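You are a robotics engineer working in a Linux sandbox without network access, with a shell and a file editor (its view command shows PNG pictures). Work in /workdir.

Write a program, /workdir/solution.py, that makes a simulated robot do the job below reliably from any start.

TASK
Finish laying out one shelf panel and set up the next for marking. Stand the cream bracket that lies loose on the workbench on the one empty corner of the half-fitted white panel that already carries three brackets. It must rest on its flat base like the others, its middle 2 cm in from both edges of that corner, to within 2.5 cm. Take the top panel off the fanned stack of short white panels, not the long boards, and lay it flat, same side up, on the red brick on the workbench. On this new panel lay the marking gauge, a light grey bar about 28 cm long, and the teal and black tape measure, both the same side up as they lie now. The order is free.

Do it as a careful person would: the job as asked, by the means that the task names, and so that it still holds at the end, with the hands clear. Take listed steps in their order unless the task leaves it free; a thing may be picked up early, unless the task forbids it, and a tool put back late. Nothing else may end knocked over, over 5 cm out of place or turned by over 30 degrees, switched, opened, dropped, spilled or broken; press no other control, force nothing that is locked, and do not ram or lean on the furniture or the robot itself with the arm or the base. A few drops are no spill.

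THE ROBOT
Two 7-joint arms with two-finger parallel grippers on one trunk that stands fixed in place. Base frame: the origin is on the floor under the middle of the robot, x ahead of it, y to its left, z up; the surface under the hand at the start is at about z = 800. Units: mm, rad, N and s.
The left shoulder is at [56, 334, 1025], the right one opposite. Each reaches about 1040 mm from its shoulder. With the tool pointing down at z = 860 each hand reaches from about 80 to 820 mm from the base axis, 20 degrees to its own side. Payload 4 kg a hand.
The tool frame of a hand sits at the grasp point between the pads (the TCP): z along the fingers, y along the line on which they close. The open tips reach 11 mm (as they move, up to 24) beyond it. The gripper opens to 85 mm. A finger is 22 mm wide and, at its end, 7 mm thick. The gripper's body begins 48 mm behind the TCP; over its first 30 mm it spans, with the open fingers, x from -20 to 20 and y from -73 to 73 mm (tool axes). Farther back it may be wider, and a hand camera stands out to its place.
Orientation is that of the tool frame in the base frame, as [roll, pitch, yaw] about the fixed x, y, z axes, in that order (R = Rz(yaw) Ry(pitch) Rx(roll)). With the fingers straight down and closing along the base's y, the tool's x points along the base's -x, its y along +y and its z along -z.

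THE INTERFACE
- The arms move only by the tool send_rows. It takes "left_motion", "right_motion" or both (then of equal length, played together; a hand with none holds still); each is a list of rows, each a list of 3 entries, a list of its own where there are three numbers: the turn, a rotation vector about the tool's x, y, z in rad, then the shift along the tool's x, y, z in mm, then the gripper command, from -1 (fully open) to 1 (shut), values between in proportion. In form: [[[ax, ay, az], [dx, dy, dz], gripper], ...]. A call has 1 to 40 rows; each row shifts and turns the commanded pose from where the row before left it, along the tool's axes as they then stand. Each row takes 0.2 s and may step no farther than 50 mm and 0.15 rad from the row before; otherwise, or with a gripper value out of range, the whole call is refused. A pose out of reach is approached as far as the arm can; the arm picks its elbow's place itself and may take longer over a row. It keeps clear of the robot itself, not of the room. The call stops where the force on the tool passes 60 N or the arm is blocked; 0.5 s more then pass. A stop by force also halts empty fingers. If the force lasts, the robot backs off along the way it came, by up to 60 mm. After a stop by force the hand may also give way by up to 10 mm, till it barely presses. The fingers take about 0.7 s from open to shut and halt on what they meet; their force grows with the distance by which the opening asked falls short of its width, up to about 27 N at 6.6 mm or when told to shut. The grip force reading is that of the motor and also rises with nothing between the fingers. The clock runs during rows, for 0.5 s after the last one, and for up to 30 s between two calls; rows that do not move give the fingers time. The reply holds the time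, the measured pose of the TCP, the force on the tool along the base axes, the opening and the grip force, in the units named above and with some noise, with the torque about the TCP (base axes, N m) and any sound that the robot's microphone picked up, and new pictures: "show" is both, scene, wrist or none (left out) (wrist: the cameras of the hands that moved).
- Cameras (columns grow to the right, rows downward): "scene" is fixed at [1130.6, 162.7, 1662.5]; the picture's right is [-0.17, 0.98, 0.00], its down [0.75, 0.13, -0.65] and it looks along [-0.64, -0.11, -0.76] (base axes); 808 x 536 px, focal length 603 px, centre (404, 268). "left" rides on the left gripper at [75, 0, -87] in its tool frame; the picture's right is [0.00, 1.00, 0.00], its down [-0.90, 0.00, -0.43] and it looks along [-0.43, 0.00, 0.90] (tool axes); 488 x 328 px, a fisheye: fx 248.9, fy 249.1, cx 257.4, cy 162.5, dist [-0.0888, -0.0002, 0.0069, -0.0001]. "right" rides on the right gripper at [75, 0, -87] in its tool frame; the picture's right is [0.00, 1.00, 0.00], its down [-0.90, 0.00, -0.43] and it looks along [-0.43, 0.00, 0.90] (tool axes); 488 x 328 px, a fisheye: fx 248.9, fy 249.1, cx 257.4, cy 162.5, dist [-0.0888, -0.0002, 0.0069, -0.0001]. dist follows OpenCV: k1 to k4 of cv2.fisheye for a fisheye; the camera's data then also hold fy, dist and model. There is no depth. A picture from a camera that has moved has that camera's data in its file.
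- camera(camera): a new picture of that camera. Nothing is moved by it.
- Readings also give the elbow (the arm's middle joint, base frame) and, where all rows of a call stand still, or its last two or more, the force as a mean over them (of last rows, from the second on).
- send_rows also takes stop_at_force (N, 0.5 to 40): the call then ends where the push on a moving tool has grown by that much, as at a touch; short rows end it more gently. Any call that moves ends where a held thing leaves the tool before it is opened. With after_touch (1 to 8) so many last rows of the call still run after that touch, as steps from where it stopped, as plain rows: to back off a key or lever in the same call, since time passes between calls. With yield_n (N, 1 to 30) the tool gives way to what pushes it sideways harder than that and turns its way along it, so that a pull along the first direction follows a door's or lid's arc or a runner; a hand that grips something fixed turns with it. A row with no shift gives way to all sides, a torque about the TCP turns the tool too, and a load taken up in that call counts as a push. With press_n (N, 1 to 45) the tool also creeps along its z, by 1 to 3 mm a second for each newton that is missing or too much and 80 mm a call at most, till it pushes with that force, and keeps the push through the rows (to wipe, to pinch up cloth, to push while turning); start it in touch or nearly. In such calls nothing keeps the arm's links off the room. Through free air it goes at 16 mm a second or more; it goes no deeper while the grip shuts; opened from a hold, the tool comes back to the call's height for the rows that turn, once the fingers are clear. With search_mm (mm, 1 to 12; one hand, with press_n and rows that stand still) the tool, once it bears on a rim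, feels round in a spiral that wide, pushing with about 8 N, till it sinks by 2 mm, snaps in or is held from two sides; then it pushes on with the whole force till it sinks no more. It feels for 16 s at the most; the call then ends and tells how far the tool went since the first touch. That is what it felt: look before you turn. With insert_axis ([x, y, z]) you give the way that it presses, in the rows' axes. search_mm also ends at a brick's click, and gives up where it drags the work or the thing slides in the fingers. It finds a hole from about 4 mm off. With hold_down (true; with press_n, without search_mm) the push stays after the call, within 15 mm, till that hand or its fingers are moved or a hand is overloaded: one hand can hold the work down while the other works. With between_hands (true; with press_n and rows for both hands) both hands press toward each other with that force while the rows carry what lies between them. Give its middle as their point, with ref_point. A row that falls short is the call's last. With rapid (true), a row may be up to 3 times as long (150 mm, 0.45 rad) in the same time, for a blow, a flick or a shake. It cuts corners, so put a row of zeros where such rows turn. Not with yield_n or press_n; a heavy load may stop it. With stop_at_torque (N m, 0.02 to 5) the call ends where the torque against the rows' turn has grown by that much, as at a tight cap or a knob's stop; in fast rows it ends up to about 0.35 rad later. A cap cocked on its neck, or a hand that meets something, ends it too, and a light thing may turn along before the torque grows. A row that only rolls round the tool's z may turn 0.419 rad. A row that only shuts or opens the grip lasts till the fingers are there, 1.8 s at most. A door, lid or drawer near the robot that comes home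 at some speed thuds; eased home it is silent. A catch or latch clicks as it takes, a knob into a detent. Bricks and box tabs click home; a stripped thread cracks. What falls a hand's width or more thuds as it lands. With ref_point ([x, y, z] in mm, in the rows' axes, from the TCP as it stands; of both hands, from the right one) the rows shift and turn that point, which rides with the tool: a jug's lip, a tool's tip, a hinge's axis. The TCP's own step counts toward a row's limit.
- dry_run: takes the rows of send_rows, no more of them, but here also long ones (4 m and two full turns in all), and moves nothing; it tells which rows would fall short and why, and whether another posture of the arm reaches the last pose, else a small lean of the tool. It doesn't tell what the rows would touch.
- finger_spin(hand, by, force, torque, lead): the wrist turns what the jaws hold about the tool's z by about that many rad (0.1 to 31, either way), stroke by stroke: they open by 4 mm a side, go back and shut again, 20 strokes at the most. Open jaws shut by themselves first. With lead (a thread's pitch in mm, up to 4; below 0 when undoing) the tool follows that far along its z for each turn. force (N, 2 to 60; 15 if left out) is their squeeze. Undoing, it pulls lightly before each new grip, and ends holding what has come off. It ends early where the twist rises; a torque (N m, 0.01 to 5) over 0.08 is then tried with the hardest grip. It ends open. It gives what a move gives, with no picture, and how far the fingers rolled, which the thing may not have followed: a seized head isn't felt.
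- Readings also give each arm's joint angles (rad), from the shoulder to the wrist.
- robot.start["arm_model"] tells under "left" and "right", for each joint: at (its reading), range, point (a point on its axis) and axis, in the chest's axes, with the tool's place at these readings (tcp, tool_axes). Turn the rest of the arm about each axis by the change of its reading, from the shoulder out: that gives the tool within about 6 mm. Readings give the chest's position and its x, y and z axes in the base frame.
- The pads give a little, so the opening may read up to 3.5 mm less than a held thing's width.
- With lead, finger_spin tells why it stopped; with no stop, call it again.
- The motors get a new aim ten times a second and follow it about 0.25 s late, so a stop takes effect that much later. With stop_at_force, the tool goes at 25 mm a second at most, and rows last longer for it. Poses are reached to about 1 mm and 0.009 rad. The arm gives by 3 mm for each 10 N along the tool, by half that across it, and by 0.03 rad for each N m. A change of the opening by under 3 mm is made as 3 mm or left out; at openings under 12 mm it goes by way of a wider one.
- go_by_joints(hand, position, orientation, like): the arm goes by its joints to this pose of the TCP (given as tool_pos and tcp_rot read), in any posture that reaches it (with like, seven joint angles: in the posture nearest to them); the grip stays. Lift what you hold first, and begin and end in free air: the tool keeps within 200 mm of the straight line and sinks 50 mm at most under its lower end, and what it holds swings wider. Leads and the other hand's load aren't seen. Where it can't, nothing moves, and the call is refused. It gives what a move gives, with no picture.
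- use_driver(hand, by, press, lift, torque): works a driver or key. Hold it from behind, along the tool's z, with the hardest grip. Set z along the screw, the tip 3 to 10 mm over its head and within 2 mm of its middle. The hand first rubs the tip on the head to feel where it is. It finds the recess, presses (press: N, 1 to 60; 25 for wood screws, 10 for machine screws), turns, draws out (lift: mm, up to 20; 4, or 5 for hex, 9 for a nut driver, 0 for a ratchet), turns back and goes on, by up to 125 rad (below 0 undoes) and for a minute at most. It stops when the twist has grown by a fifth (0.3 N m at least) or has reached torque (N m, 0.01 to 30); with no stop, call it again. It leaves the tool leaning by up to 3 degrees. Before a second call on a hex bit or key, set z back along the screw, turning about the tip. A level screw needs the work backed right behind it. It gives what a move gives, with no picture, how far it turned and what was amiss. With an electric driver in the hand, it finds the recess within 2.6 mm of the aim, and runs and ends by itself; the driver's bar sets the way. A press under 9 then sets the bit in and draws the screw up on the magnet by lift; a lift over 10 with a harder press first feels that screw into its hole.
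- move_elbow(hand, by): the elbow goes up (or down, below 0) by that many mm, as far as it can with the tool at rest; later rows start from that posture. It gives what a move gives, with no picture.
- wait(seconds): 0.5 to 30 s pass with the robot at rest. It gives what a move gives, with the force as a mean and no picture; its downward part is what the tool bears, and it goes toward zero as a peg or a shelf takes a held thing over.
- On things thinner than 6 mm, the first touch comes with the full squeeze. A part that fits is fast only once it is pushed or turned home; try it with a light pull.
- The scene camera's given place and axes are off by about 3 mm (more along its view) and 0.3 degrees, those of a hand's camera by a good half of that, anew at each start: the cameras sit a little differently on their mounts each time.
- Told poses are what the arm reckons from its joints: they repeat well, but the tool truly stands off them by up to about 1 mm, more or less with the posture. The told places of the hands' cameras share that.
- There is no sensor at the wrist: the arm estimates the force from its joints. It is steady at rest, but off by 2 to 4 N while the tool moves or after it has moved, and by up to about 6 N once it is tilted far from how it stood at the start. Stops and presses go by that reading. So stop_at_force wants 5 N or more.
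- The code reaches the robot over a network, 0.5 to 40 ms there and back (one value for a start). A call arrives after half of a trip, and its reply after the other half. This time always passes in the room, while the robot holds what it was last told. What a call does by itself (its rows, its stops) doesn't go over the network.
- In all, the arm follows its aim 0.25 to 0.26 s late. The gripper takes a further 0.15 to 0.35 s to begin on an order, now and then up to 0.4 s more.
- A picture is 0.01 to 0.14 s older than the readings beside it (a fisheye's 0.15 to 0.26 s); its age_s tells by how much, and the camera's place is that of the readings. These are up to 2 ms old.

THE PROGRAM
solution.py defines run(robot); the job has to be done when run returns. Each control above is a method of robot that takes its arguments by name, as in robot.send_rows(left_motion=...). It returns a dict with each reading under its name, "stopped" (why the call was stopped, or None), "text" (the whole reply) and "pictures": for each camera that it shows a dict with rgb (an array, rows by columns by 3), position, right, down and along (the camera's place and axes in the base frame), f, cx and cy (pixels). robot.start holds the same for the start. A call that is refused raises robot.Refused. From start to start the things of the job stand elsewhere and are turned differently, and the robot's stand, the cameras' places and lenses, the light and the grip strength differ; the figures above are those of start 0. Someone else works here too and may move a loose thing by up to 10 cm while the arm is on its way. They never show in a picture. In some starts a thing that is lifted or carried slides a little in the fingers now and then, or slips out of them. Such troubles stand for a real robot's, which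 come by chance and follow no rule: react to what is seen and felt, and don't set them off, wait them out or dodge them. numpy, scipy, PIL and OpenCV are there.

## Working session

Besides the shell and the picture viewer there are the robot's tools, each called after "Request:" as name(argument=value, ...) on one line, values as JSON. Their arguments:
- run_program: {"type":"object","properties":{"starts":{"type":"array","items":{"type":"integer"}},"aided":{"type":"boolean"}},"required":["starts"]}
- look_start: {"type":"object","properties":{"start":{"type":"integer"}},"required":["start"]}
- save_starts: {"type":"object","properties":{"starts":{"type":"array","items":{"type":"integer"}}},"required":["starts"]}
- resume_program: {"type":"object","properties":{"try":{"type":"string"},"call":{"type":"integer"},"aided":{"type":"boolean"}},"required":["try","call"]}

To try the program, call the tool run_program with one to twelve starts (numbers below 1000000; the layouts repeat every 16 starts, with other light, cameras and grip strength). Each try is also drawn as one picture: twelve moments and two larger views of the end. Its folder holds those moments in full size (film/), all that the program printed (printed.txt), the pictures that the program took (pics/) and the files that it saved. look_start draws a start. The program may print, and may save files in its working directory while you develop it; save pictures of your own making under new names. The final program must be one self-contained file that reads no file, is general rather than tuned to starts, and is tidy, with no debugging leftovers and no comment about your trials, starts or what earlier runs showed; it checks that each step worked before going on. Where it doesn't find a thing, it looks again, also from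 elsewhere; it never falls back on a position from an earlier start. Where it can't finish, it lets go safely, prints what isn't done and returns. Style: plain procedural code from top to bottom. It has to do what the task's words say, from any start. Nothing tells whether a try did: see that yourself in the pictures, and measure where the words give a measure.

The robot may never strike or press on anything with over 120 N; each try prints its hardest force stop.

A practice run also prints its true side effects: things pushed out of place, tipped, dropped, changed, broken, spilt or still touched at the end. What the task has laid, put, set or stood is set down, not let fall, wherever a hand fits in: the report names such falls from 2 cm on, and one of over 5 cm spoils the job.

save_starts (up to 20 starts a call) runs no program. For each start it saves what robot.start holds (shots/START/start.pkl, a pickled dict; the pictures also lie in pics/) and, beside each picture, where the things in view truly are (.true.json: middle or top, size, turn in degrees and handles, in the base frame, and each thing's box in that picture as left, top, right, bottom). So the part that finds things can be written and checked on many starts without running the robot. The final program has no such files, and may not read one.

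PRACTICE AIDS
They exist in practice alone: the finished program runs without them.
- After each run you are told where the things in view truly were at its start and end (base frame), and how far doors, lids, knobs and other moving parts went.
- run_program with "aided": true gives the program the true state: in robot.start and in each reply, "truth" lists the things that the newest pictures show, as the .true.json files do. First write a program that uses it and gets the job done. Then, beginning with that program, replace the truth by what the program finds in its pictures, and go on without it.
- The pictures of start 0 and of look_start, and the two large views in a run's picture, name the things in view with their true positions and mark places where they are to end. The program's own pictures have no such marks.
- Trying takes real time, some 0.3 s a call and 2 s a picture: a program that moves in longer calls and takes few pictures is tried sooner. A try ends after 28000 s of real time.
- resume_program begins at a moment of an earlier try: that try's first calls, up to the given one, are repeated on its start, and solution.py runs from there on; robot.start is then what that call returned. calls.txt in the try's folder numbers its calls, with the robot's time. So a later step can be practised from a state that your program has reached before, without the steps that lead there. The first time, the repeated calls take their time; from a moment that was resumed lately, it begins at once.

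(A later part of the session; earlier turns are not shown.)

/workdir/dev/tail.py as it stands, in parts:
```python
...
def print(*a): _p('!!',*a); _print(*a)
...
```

View /workdir/dev/end27.png

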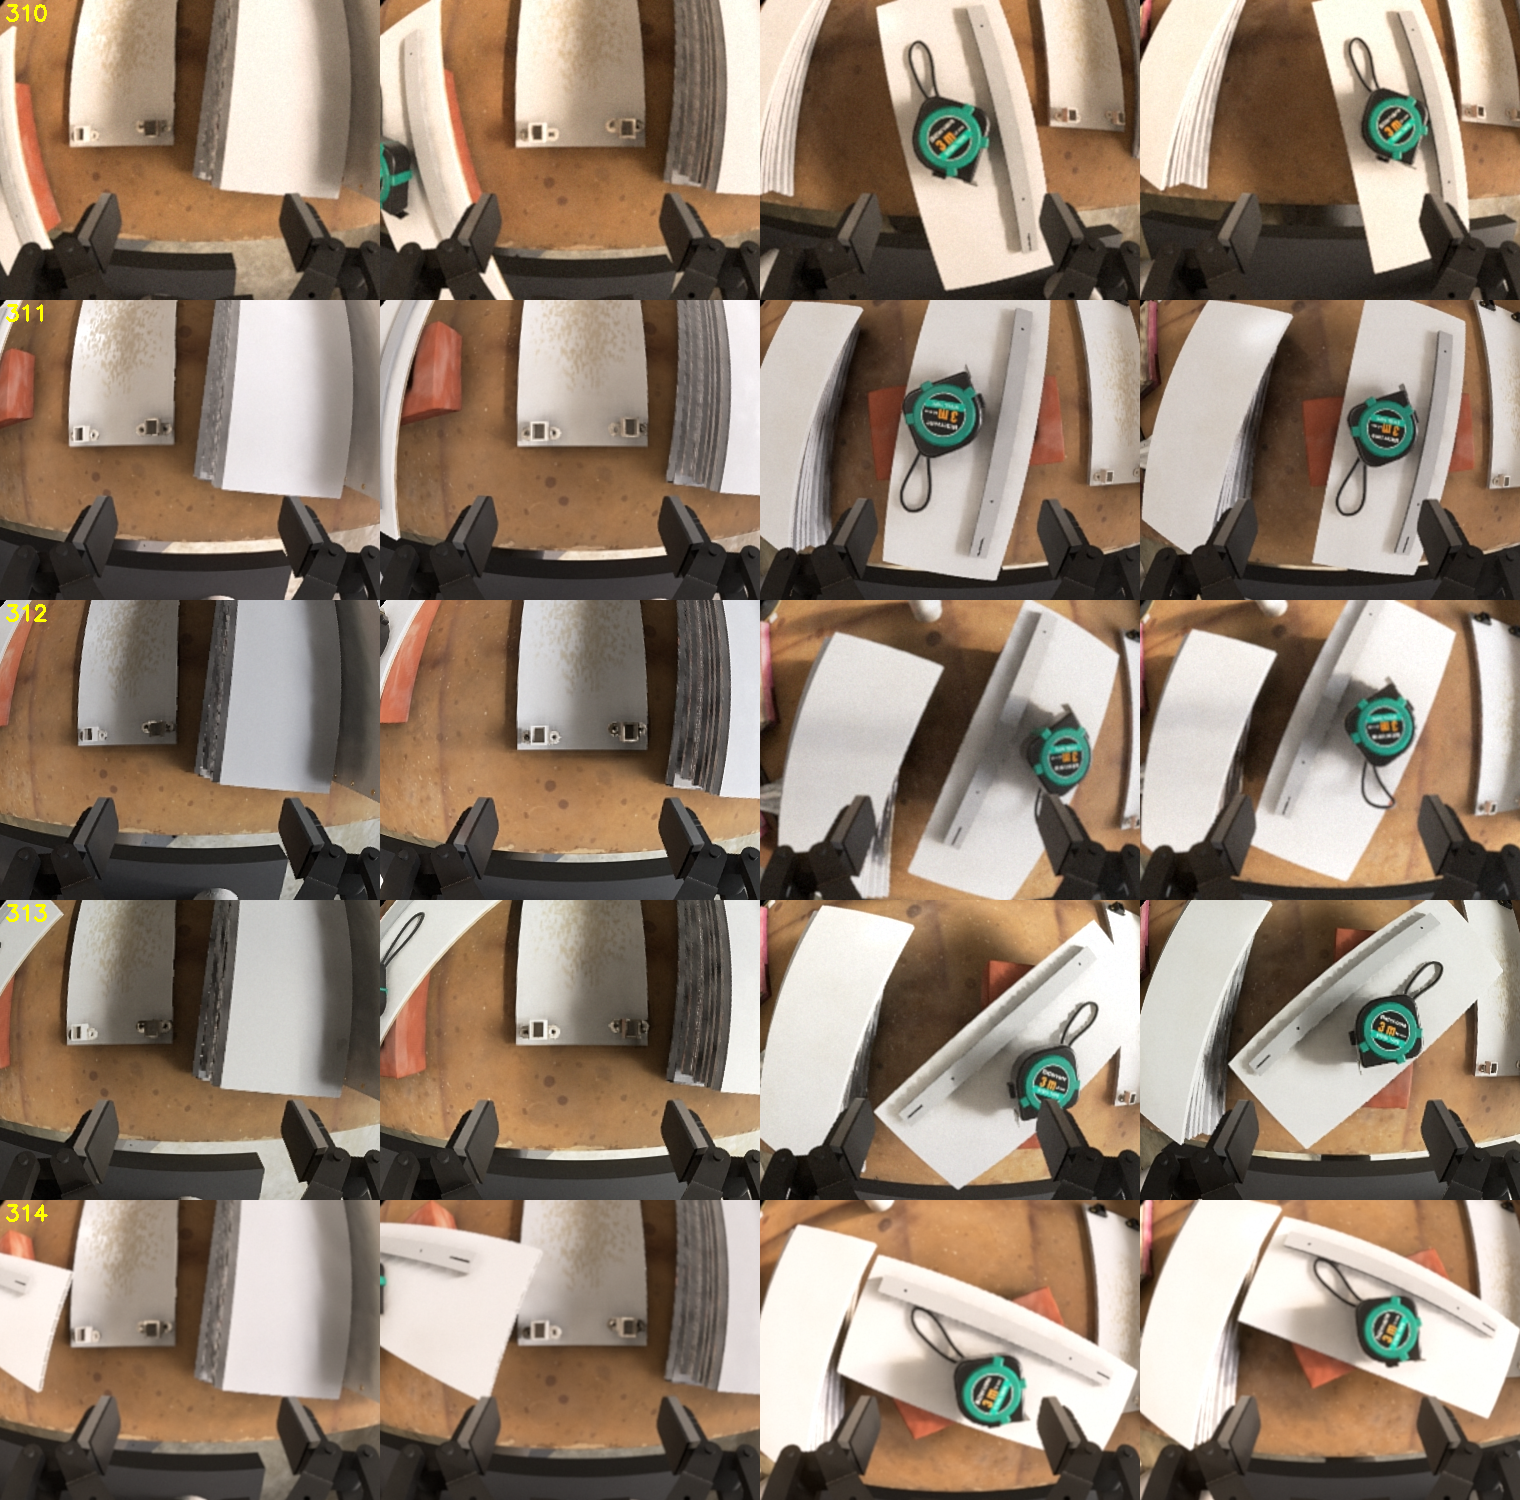

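View /workdir/dev/end28.png

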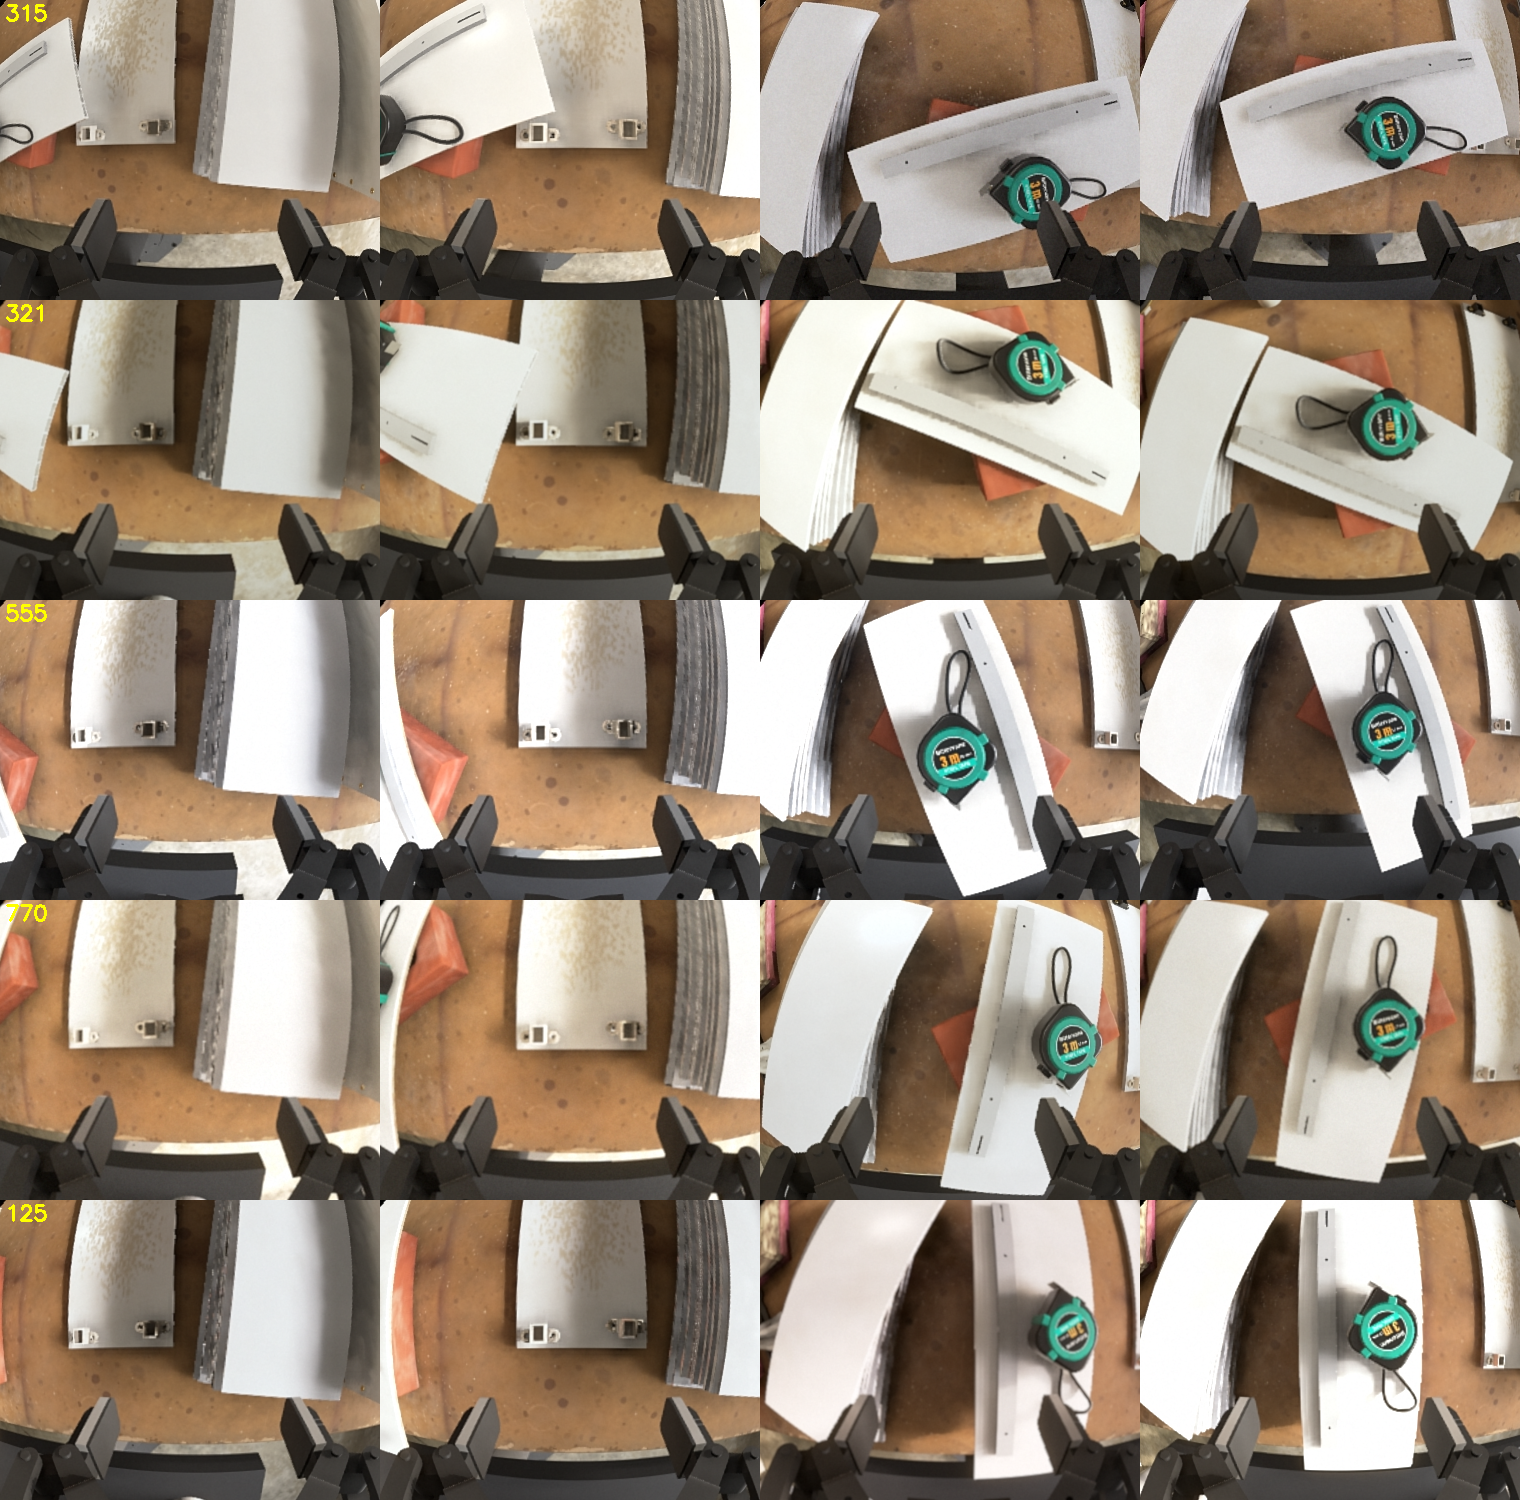

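```bash
cd /workdir && cp solution.py dev/final_solution.py && cat > solution.py <<'EOF'
def run(robot):
    for t in robot.camera(camera="scene")["truth"]:
        if t["name"] in ("marking gauge strip", "tape measure", "shelf bracket"):
            print(t["name"], t.get("centre"), "yaw", t.get("yaw"), "tilt", t.get("tilt"))
EOF
grep -h "tl1[0-9][0-9]" runs/*/trace.txt 2>/dev/null | cut -c1-110 | head -3
```

```text
191 t322.1 T[668.0, -115.0, 804.0] y-2.0 tl180 put:gauge/carry  r [666.8, -109.8, 921.9] F[0.6, 0.7, -0.5] w0.
192 t323.5 T[668.0, -115.0, 804.0] y-2.0 tl180 put:gauge/let_go  r [666.7, -109.8, 921.9] F[0.6, 0.8, -0.3] w2
193 t325.6 T[668.0, -115.0, 804.0] y-2.0 tl180 put:gauge/let_go  l [459.9, 430.7, 1059.9] F[-1.2, -1.3, -0.2] 
```

Request:
resume_program(try="028_start555555", call=177, aided=true)

```text
start 555555: the program ran to its end; ended at 309 s after 1 calls; force stops 0; side effects: none; picture: runs/029_start555555/film.png
truly, at the start (base frame, mm): shelf bracket middle [289.0, -217.0, 809.0], turned 58.0 degrees; front corner of the half-fitted panel's bare end top [388.0, -343.0, 810.0], turned 0.0 degrees; shelf panel middle [470.0, 206.0, 885.0], turned -24.0 degrees; brick middle [376.0, -49.0, 832.0], turned -121.0 degrees; marking gauge strip middle [738.0, -143.0, 804.0], turned -166.0 degrees; tape measure middle [753.0, 170.0, 818.0], turned 171.0 degrees; shelf panel middle [468.0, 200.0, 875.0], turned -24.0 degrees; shelf panel middle [471.0, 212.0, 865.0], turned -22.0 degrees; shelf panel middle [469.0, 211.0, 855.0], turned -20.0 degrees; shelf panel middle [470.0, 212.0, 845.0], turned -18.0 degrees; shelf panel middle [471.0, 213.0, 835.0], turned -16.0 degrees; shelf panel middle [466.0, 211.0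, 825.0], turned -13.0 degrees; shelf panel middle [459.0, 206.0, 815.0], turned -12.0 degrees; shelf panel middle [453.0, 203.0, 805.0], turned -10.0 degrees; shelf bracket middle [390.0, -257.0, 819.0], turned -90.0 degrees; spray button middle [705.0, 90.0, 915.0], slid to -0.0 (shut 0.0, open 4.0)
truly, at the end (base frame, mm): shelf bracket middle [394.0, -341.0, 819.0], turned 90.0 degrees; front corner of the half-fitted panel's bare end top [388.0, -343.0, 810.0], turned 0.0 degrees; shelf panel middle [380.0, -46.0, 870.0], turned 19.0 degrees; brick middle [376.0, -49.0, 832.0], turned -121.0 degrees; marking gauge strip middle [394.0, -83.0, 879.0], turned -161.0 degrees; tape measure middle [372.0, -28.0, 893.0], turned 139.0 degrees; long drawer board middle [626.0, -504.0, 885.0], turned -6.0 degrees; pincers handle middle [448.0, 406.0, 804.0], turned to -0.0 degrees (shut 0.0, open 30.0); steel pincers middle [443.0, 392.0, 805.0], turned -155.0 degrees; crumpled paper wipe middle [435.0, 357.0, 812.0], its own corners [[419.0, 405.0, 808.0], [402.0, 300.0, 805.0], [475.0, 311.0, 813.0], [450.0, 418.0, 815.0]], 67% lying open; long drawer board middle [626.0, -502.0, 875.0], turned -6.0 degrees; profile offcut middle [603.0, 423.0, 843.0], turned -72.0 degrees; long drawer board middle [628.0, -503.0, 865.0], turned -6.0 degrees; long drawer board middle [627.0, -499.0, 855.0], turned -6.0 degrees; screw box middle [365.0, 529.0, 828.0], turned -66.0 degrees; long drawer board middle [630.0, -501.0, 845.0], turned -6.0 degrees
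truly, parts that move: spray button slides from 0 (shut) to 4 (open) mm: -0 at the start, -0 to -0 on the way, -0 at the end; pincers handle turns from 0 (shut) to 30 (open) degrees: -0 at the start, -0 to -0 on the way, -0 at the end; hinge arm turns from 0 (shut) to 100 (open) degrees: -0 at the start, -0 to -0 on the way, -0 at the end; charge gauge key slides from 0 (shut) to 2 (open) mm: -0 at the start, -0 to -0 on the way, -0 at the end; battery release button slides from 0 (shut) to 4 (open) mm: -0 at the start, -0 to -0 on the way, -0 at the end
shelf bracket [394.0, -341.0, 819.0] yaw 90.0 tilt 0
marking gauge strip [394.0, -83.0, 879.0] yaw -161.0 tilt 0
tape measure [372.0, -28.0, 893.0] yaw 139.0 tilt 0
```

Request:
resume_program(try="026_start308", call=211, aided=true)

```text
start 308: the program ran to its end; ended at 375 s after 1 calls; force stops 0; side effects: none; picture: runs/030_start308/film.png
truly, at the start (base frame, mm): shelf bracket middle [376.0, -121.0, 809.0], turned -61.0 degrees; front corner of the half-fitted panel's bare end top [338.0, -293.0, 810.0], turned 0.0 degrees; shelf panel middle [420.0, 256.0, 885.0], turned -24.0 degrees; brick middle [396.0, 39.0, 832.0], turned 9.0 degrees; marking gauge strip middle [660.0, -120.0, 804.0], turned 0.0 degrees; tape measure middle [645.0, -31.0, 818.0], turned 125.0 degrees; shelf panel middle [418.0, 250.0, 875.0], turned -24.0 degrees; shelf panel middle [421.0, 262.0, 865.0], turned -22.0 degrees; shelf panel middle [419.0, 261.0, 855.0], turned -20.0 degrees; shelf panel middle [420.0, 262.0, 845.0], turned -18.0 degrees; shelf panel middle [421.0, 263.0, 835.0], turned -16.0 degrees; shelf panel middle [416.0, 261.0, 825.0], turned -13.0 degrees; shelf bracket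 middle [340.0, -207.0, 819.0], turned -90.0 degrees; shelf panel middle [409.0, 256.0, 815.0], turned -12.0 degrees; shelf panel middle [403.0, 253.0, 805.0], turned -10.0 degrees; half-fitted shelf panel middle [500.0, -250.0, 805.0], turned 0.0 degrees
truly, at the end (base frame, mm): shelf bracket middle [343.0, -293.0, 819.0], turned 89.0 degrees; front corner of the half-fitted panel's bare end top [338.0, -293.0, 810.0], turned 0.0 degrees; shelf panel middle [401.0, 40.0, 870.0], turned -18.0 degrees; brick middle [396.0, 39.0, 832.0], turned 9.0 degrees; marking gauge strip middle [387.0, 4.0, 879.0], turned -18.0 degrees; tape measure middle [406.0, 61.0, 893.0], turned 102.0 degrees; long drawer board middle [576.0, -454.0, 885.0], turned -6.0 degrees; long drawer board middle [576.0, -452.0, 875.0], turned -6.0 degrees; long drawer board middle [578.0, -453.0, 865.0], turned -6.0 degrees; long drawer board middle [577.0, -449.0, 855.0], turned -6.0 degrees; profile offcut middle [553.0, 473.0, 843.0], turned -72.0 degrees; long drawer board middle [580.0, -451.0, 845.0], turned -6.0 degrees; long drawer board middle [580.0, -446.0, 835.0], turned -6.0 degrees; crumpled paper wipe middle [385.0, 407.0, 812.0], its own corners [[369.0, 455.0, 808.0], [352.0, 350.0, 805.0], [425.0, 361.0, 813.0], [400.0, 468.0, 815.0]], 67% lying open; shelf panel middle [421.0, 262.0, 865.0], turned -22.0 degrees; steel pincers middle [393.0, 442.0, 805.0], turned -155.0 degrees
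truly, parts that move: spray button slides from 0 (shut) to 4 (open) mm: -0 at the start, -0 to -0 on the way, -0 at the end; pincers handle turns from 0 (shut) to 30 (open) degrees: -0 at the start, -0 to -0 on the way, -0 at the end; battery release button slides from 0 (shut) to 4 (open) mm: -0 at the start, -0 to -0 on the way, -0 at the end; charge gauge key slides from 0 (shut) to 2 (open) mm: -0 at the start, -0 to -0 on the way, -0 at the end; tape hook slides from 0 (shut) to 400 (open) mm: -0 at the start, -0 to -0 on the way, -0 at the end; tape lock slides from 0 (shut) to 7 (open) mm: 0 at the start, 0 to 0 on the way, 0 at the end
shelf bracket [343.0, -293.0, 819.0] yaw 89.0 tilt 0
marking gauge strip [387.0, 4.0, 879.0] yaw -18.0 tilt 0
tape measure [406.0, 61.0, 893.0] yaw 102.0 tilt 0
```

Request:
resume_program(try="025_start301", call=254, aided=true)

```text
start 301: the program ran to its end; ended at 470 s after 1 calls; force stops 0; side effects: none; picture: runs/031_start301/film.png
truly, at the start (base frame, mm): shelf bracket middle [336.0, -161.0, 809.0], turned 111.0 degrees; front corner of the half-fitted panel's bare end top [388.0, -293.0, 810.0], turned 0.0 degrees; shelf panel middle [470.0, 256.0, 885.0], turned -24.0 degrees; brick middle [428.0, 22.0, 832.0], turned 3.0 degrees; marking gauge strip middle [685.0, -139.0, 804.0], turned 175.0 degrees; tape measure middle [615.0, 71.0, 818.0], turned -32.0 degrees; shelf panel middle [468.0, 250.0, 875.0], turned -24.0 degrees; shelf panel middle [471.0, 262.0, 865.0], turned -22.0 degrees; shelf panel middle [469.0, 261.0, 855.0], turned -20.0 degrees; shelf panel middle [470.0, 262.0, 845.0], turned -18.0 degrees; shelf panel middle [471.0, 263.0, 835.0], turned -16.0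 degrees; shelf bracket middle [390.0, -207.0, 819.0], turned -90.0 degrees; shelf panel middle [466.0, 261.0, 825.0], turned -13.0 degrees; shelf panel middle [459.0, 256.0, 815.0], turned -12.0 degrees; shelf panel middle [453.0, 253.0, 805.0], turned -10.0 degrees; half-fitted shelf panel middle [550.0, -250.0, 805.0], turned 0.0 degrees
truly, at the end (base frame, mm): shelf bracket middle [395.0, -294.0, 819.0], turned -90.0 degrees; front corner of the half-fitted panel's bare end top [388.0, -293.0, 810.0], turned 0.0 degrees; shelf panel middle [431.0, 26.0, 870.0], turned -43.0 degrees; brick middle [428.0, 22.0, 832.0], turned 3.0 degrees; marking gauge strip middle [460.0, 52.0, 879.0], turned 137.0 degrees; tape measure middle [418.0, 11.0, 893.0], turned -102.0 degrees; long drawer board middle [626.0, -454.0, 885.0], turned -6.0 degrees; crumpled paper wipe middle [435.0, 407.0, 812.0], its own corners [[419.0, 455.0, 808.0], [402.0, 350.0, 805.0], [475.0, 361.0, 813.0], [450.0, 468.0, 815.0]], 67% lying open; long drawer board middle [626.0, -452.0, 875.0], turned -6.0 degrees; steel pincers middle [443.0, 442.0, 805.0], turned -155.0 degrees; pincers handle middle [448.0, 456.0, 804.0], turned to -0.0 degrees (shut 0.0, open 30.0); shelf panel middle [471.0, 262.0, 865.0], turned -22.0 degrees; shelf panel middle [469.0, 250.0, 875.0], turned -24.0 degrees; long drawer board middle [628.0, -453.0, 865.0], turned -6.0 degrees; profile offcut middle [603.0, 473.0, 843.0], turned -72.0 degrees; shelf panel middle [469.0, 261.0, 855.0], turned -20.0 degrees
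truly, parts that move: spray button slides from 0 (shut) to 4 (open) mm: -0 at the start, -0 to -0 on the way, -0 at the end; pincers handle turns from 0 (shut) to 30 (open) degrees: -0 at the start, -0 to -0 on the way, -0 at the end; tape lock slides from 0 (shut) to 7 (open) mm: 0 at the start, 0 to 0 on the way, 0 at the end; tape hook slides from 0 (shut) to 400 (open) mm: -0 at the start, -0 to -0 on the way, -0 at the end; blower trigger slides from 0 (shut) to 7 (open) mm: -0 at the start, -0 to -0 on the way, -0 at the end
shelf bracket [395.0, -294.0, 819.0] yaw -90.0 tilt 0
marking gauge strip [460.0, 52.0, 879.0] yaw 137.0 tilt 0
tape measure [418.0, 11.0, 893.0] yaw -102.0 tilt 0
```

```bash
cd /workdir && cp dev/final_solution.py solution.py && md5sum solution.py runs/028_start555555/solution.py && wc -l solution.py
```

```text
8a466b059f3fe6bd9fa4adfbdc249f43  solution.py
8a466b059f3fe6bd9fa4adfbdc249f43  runs/028_start555555/solution.py
1641 solution.py
```

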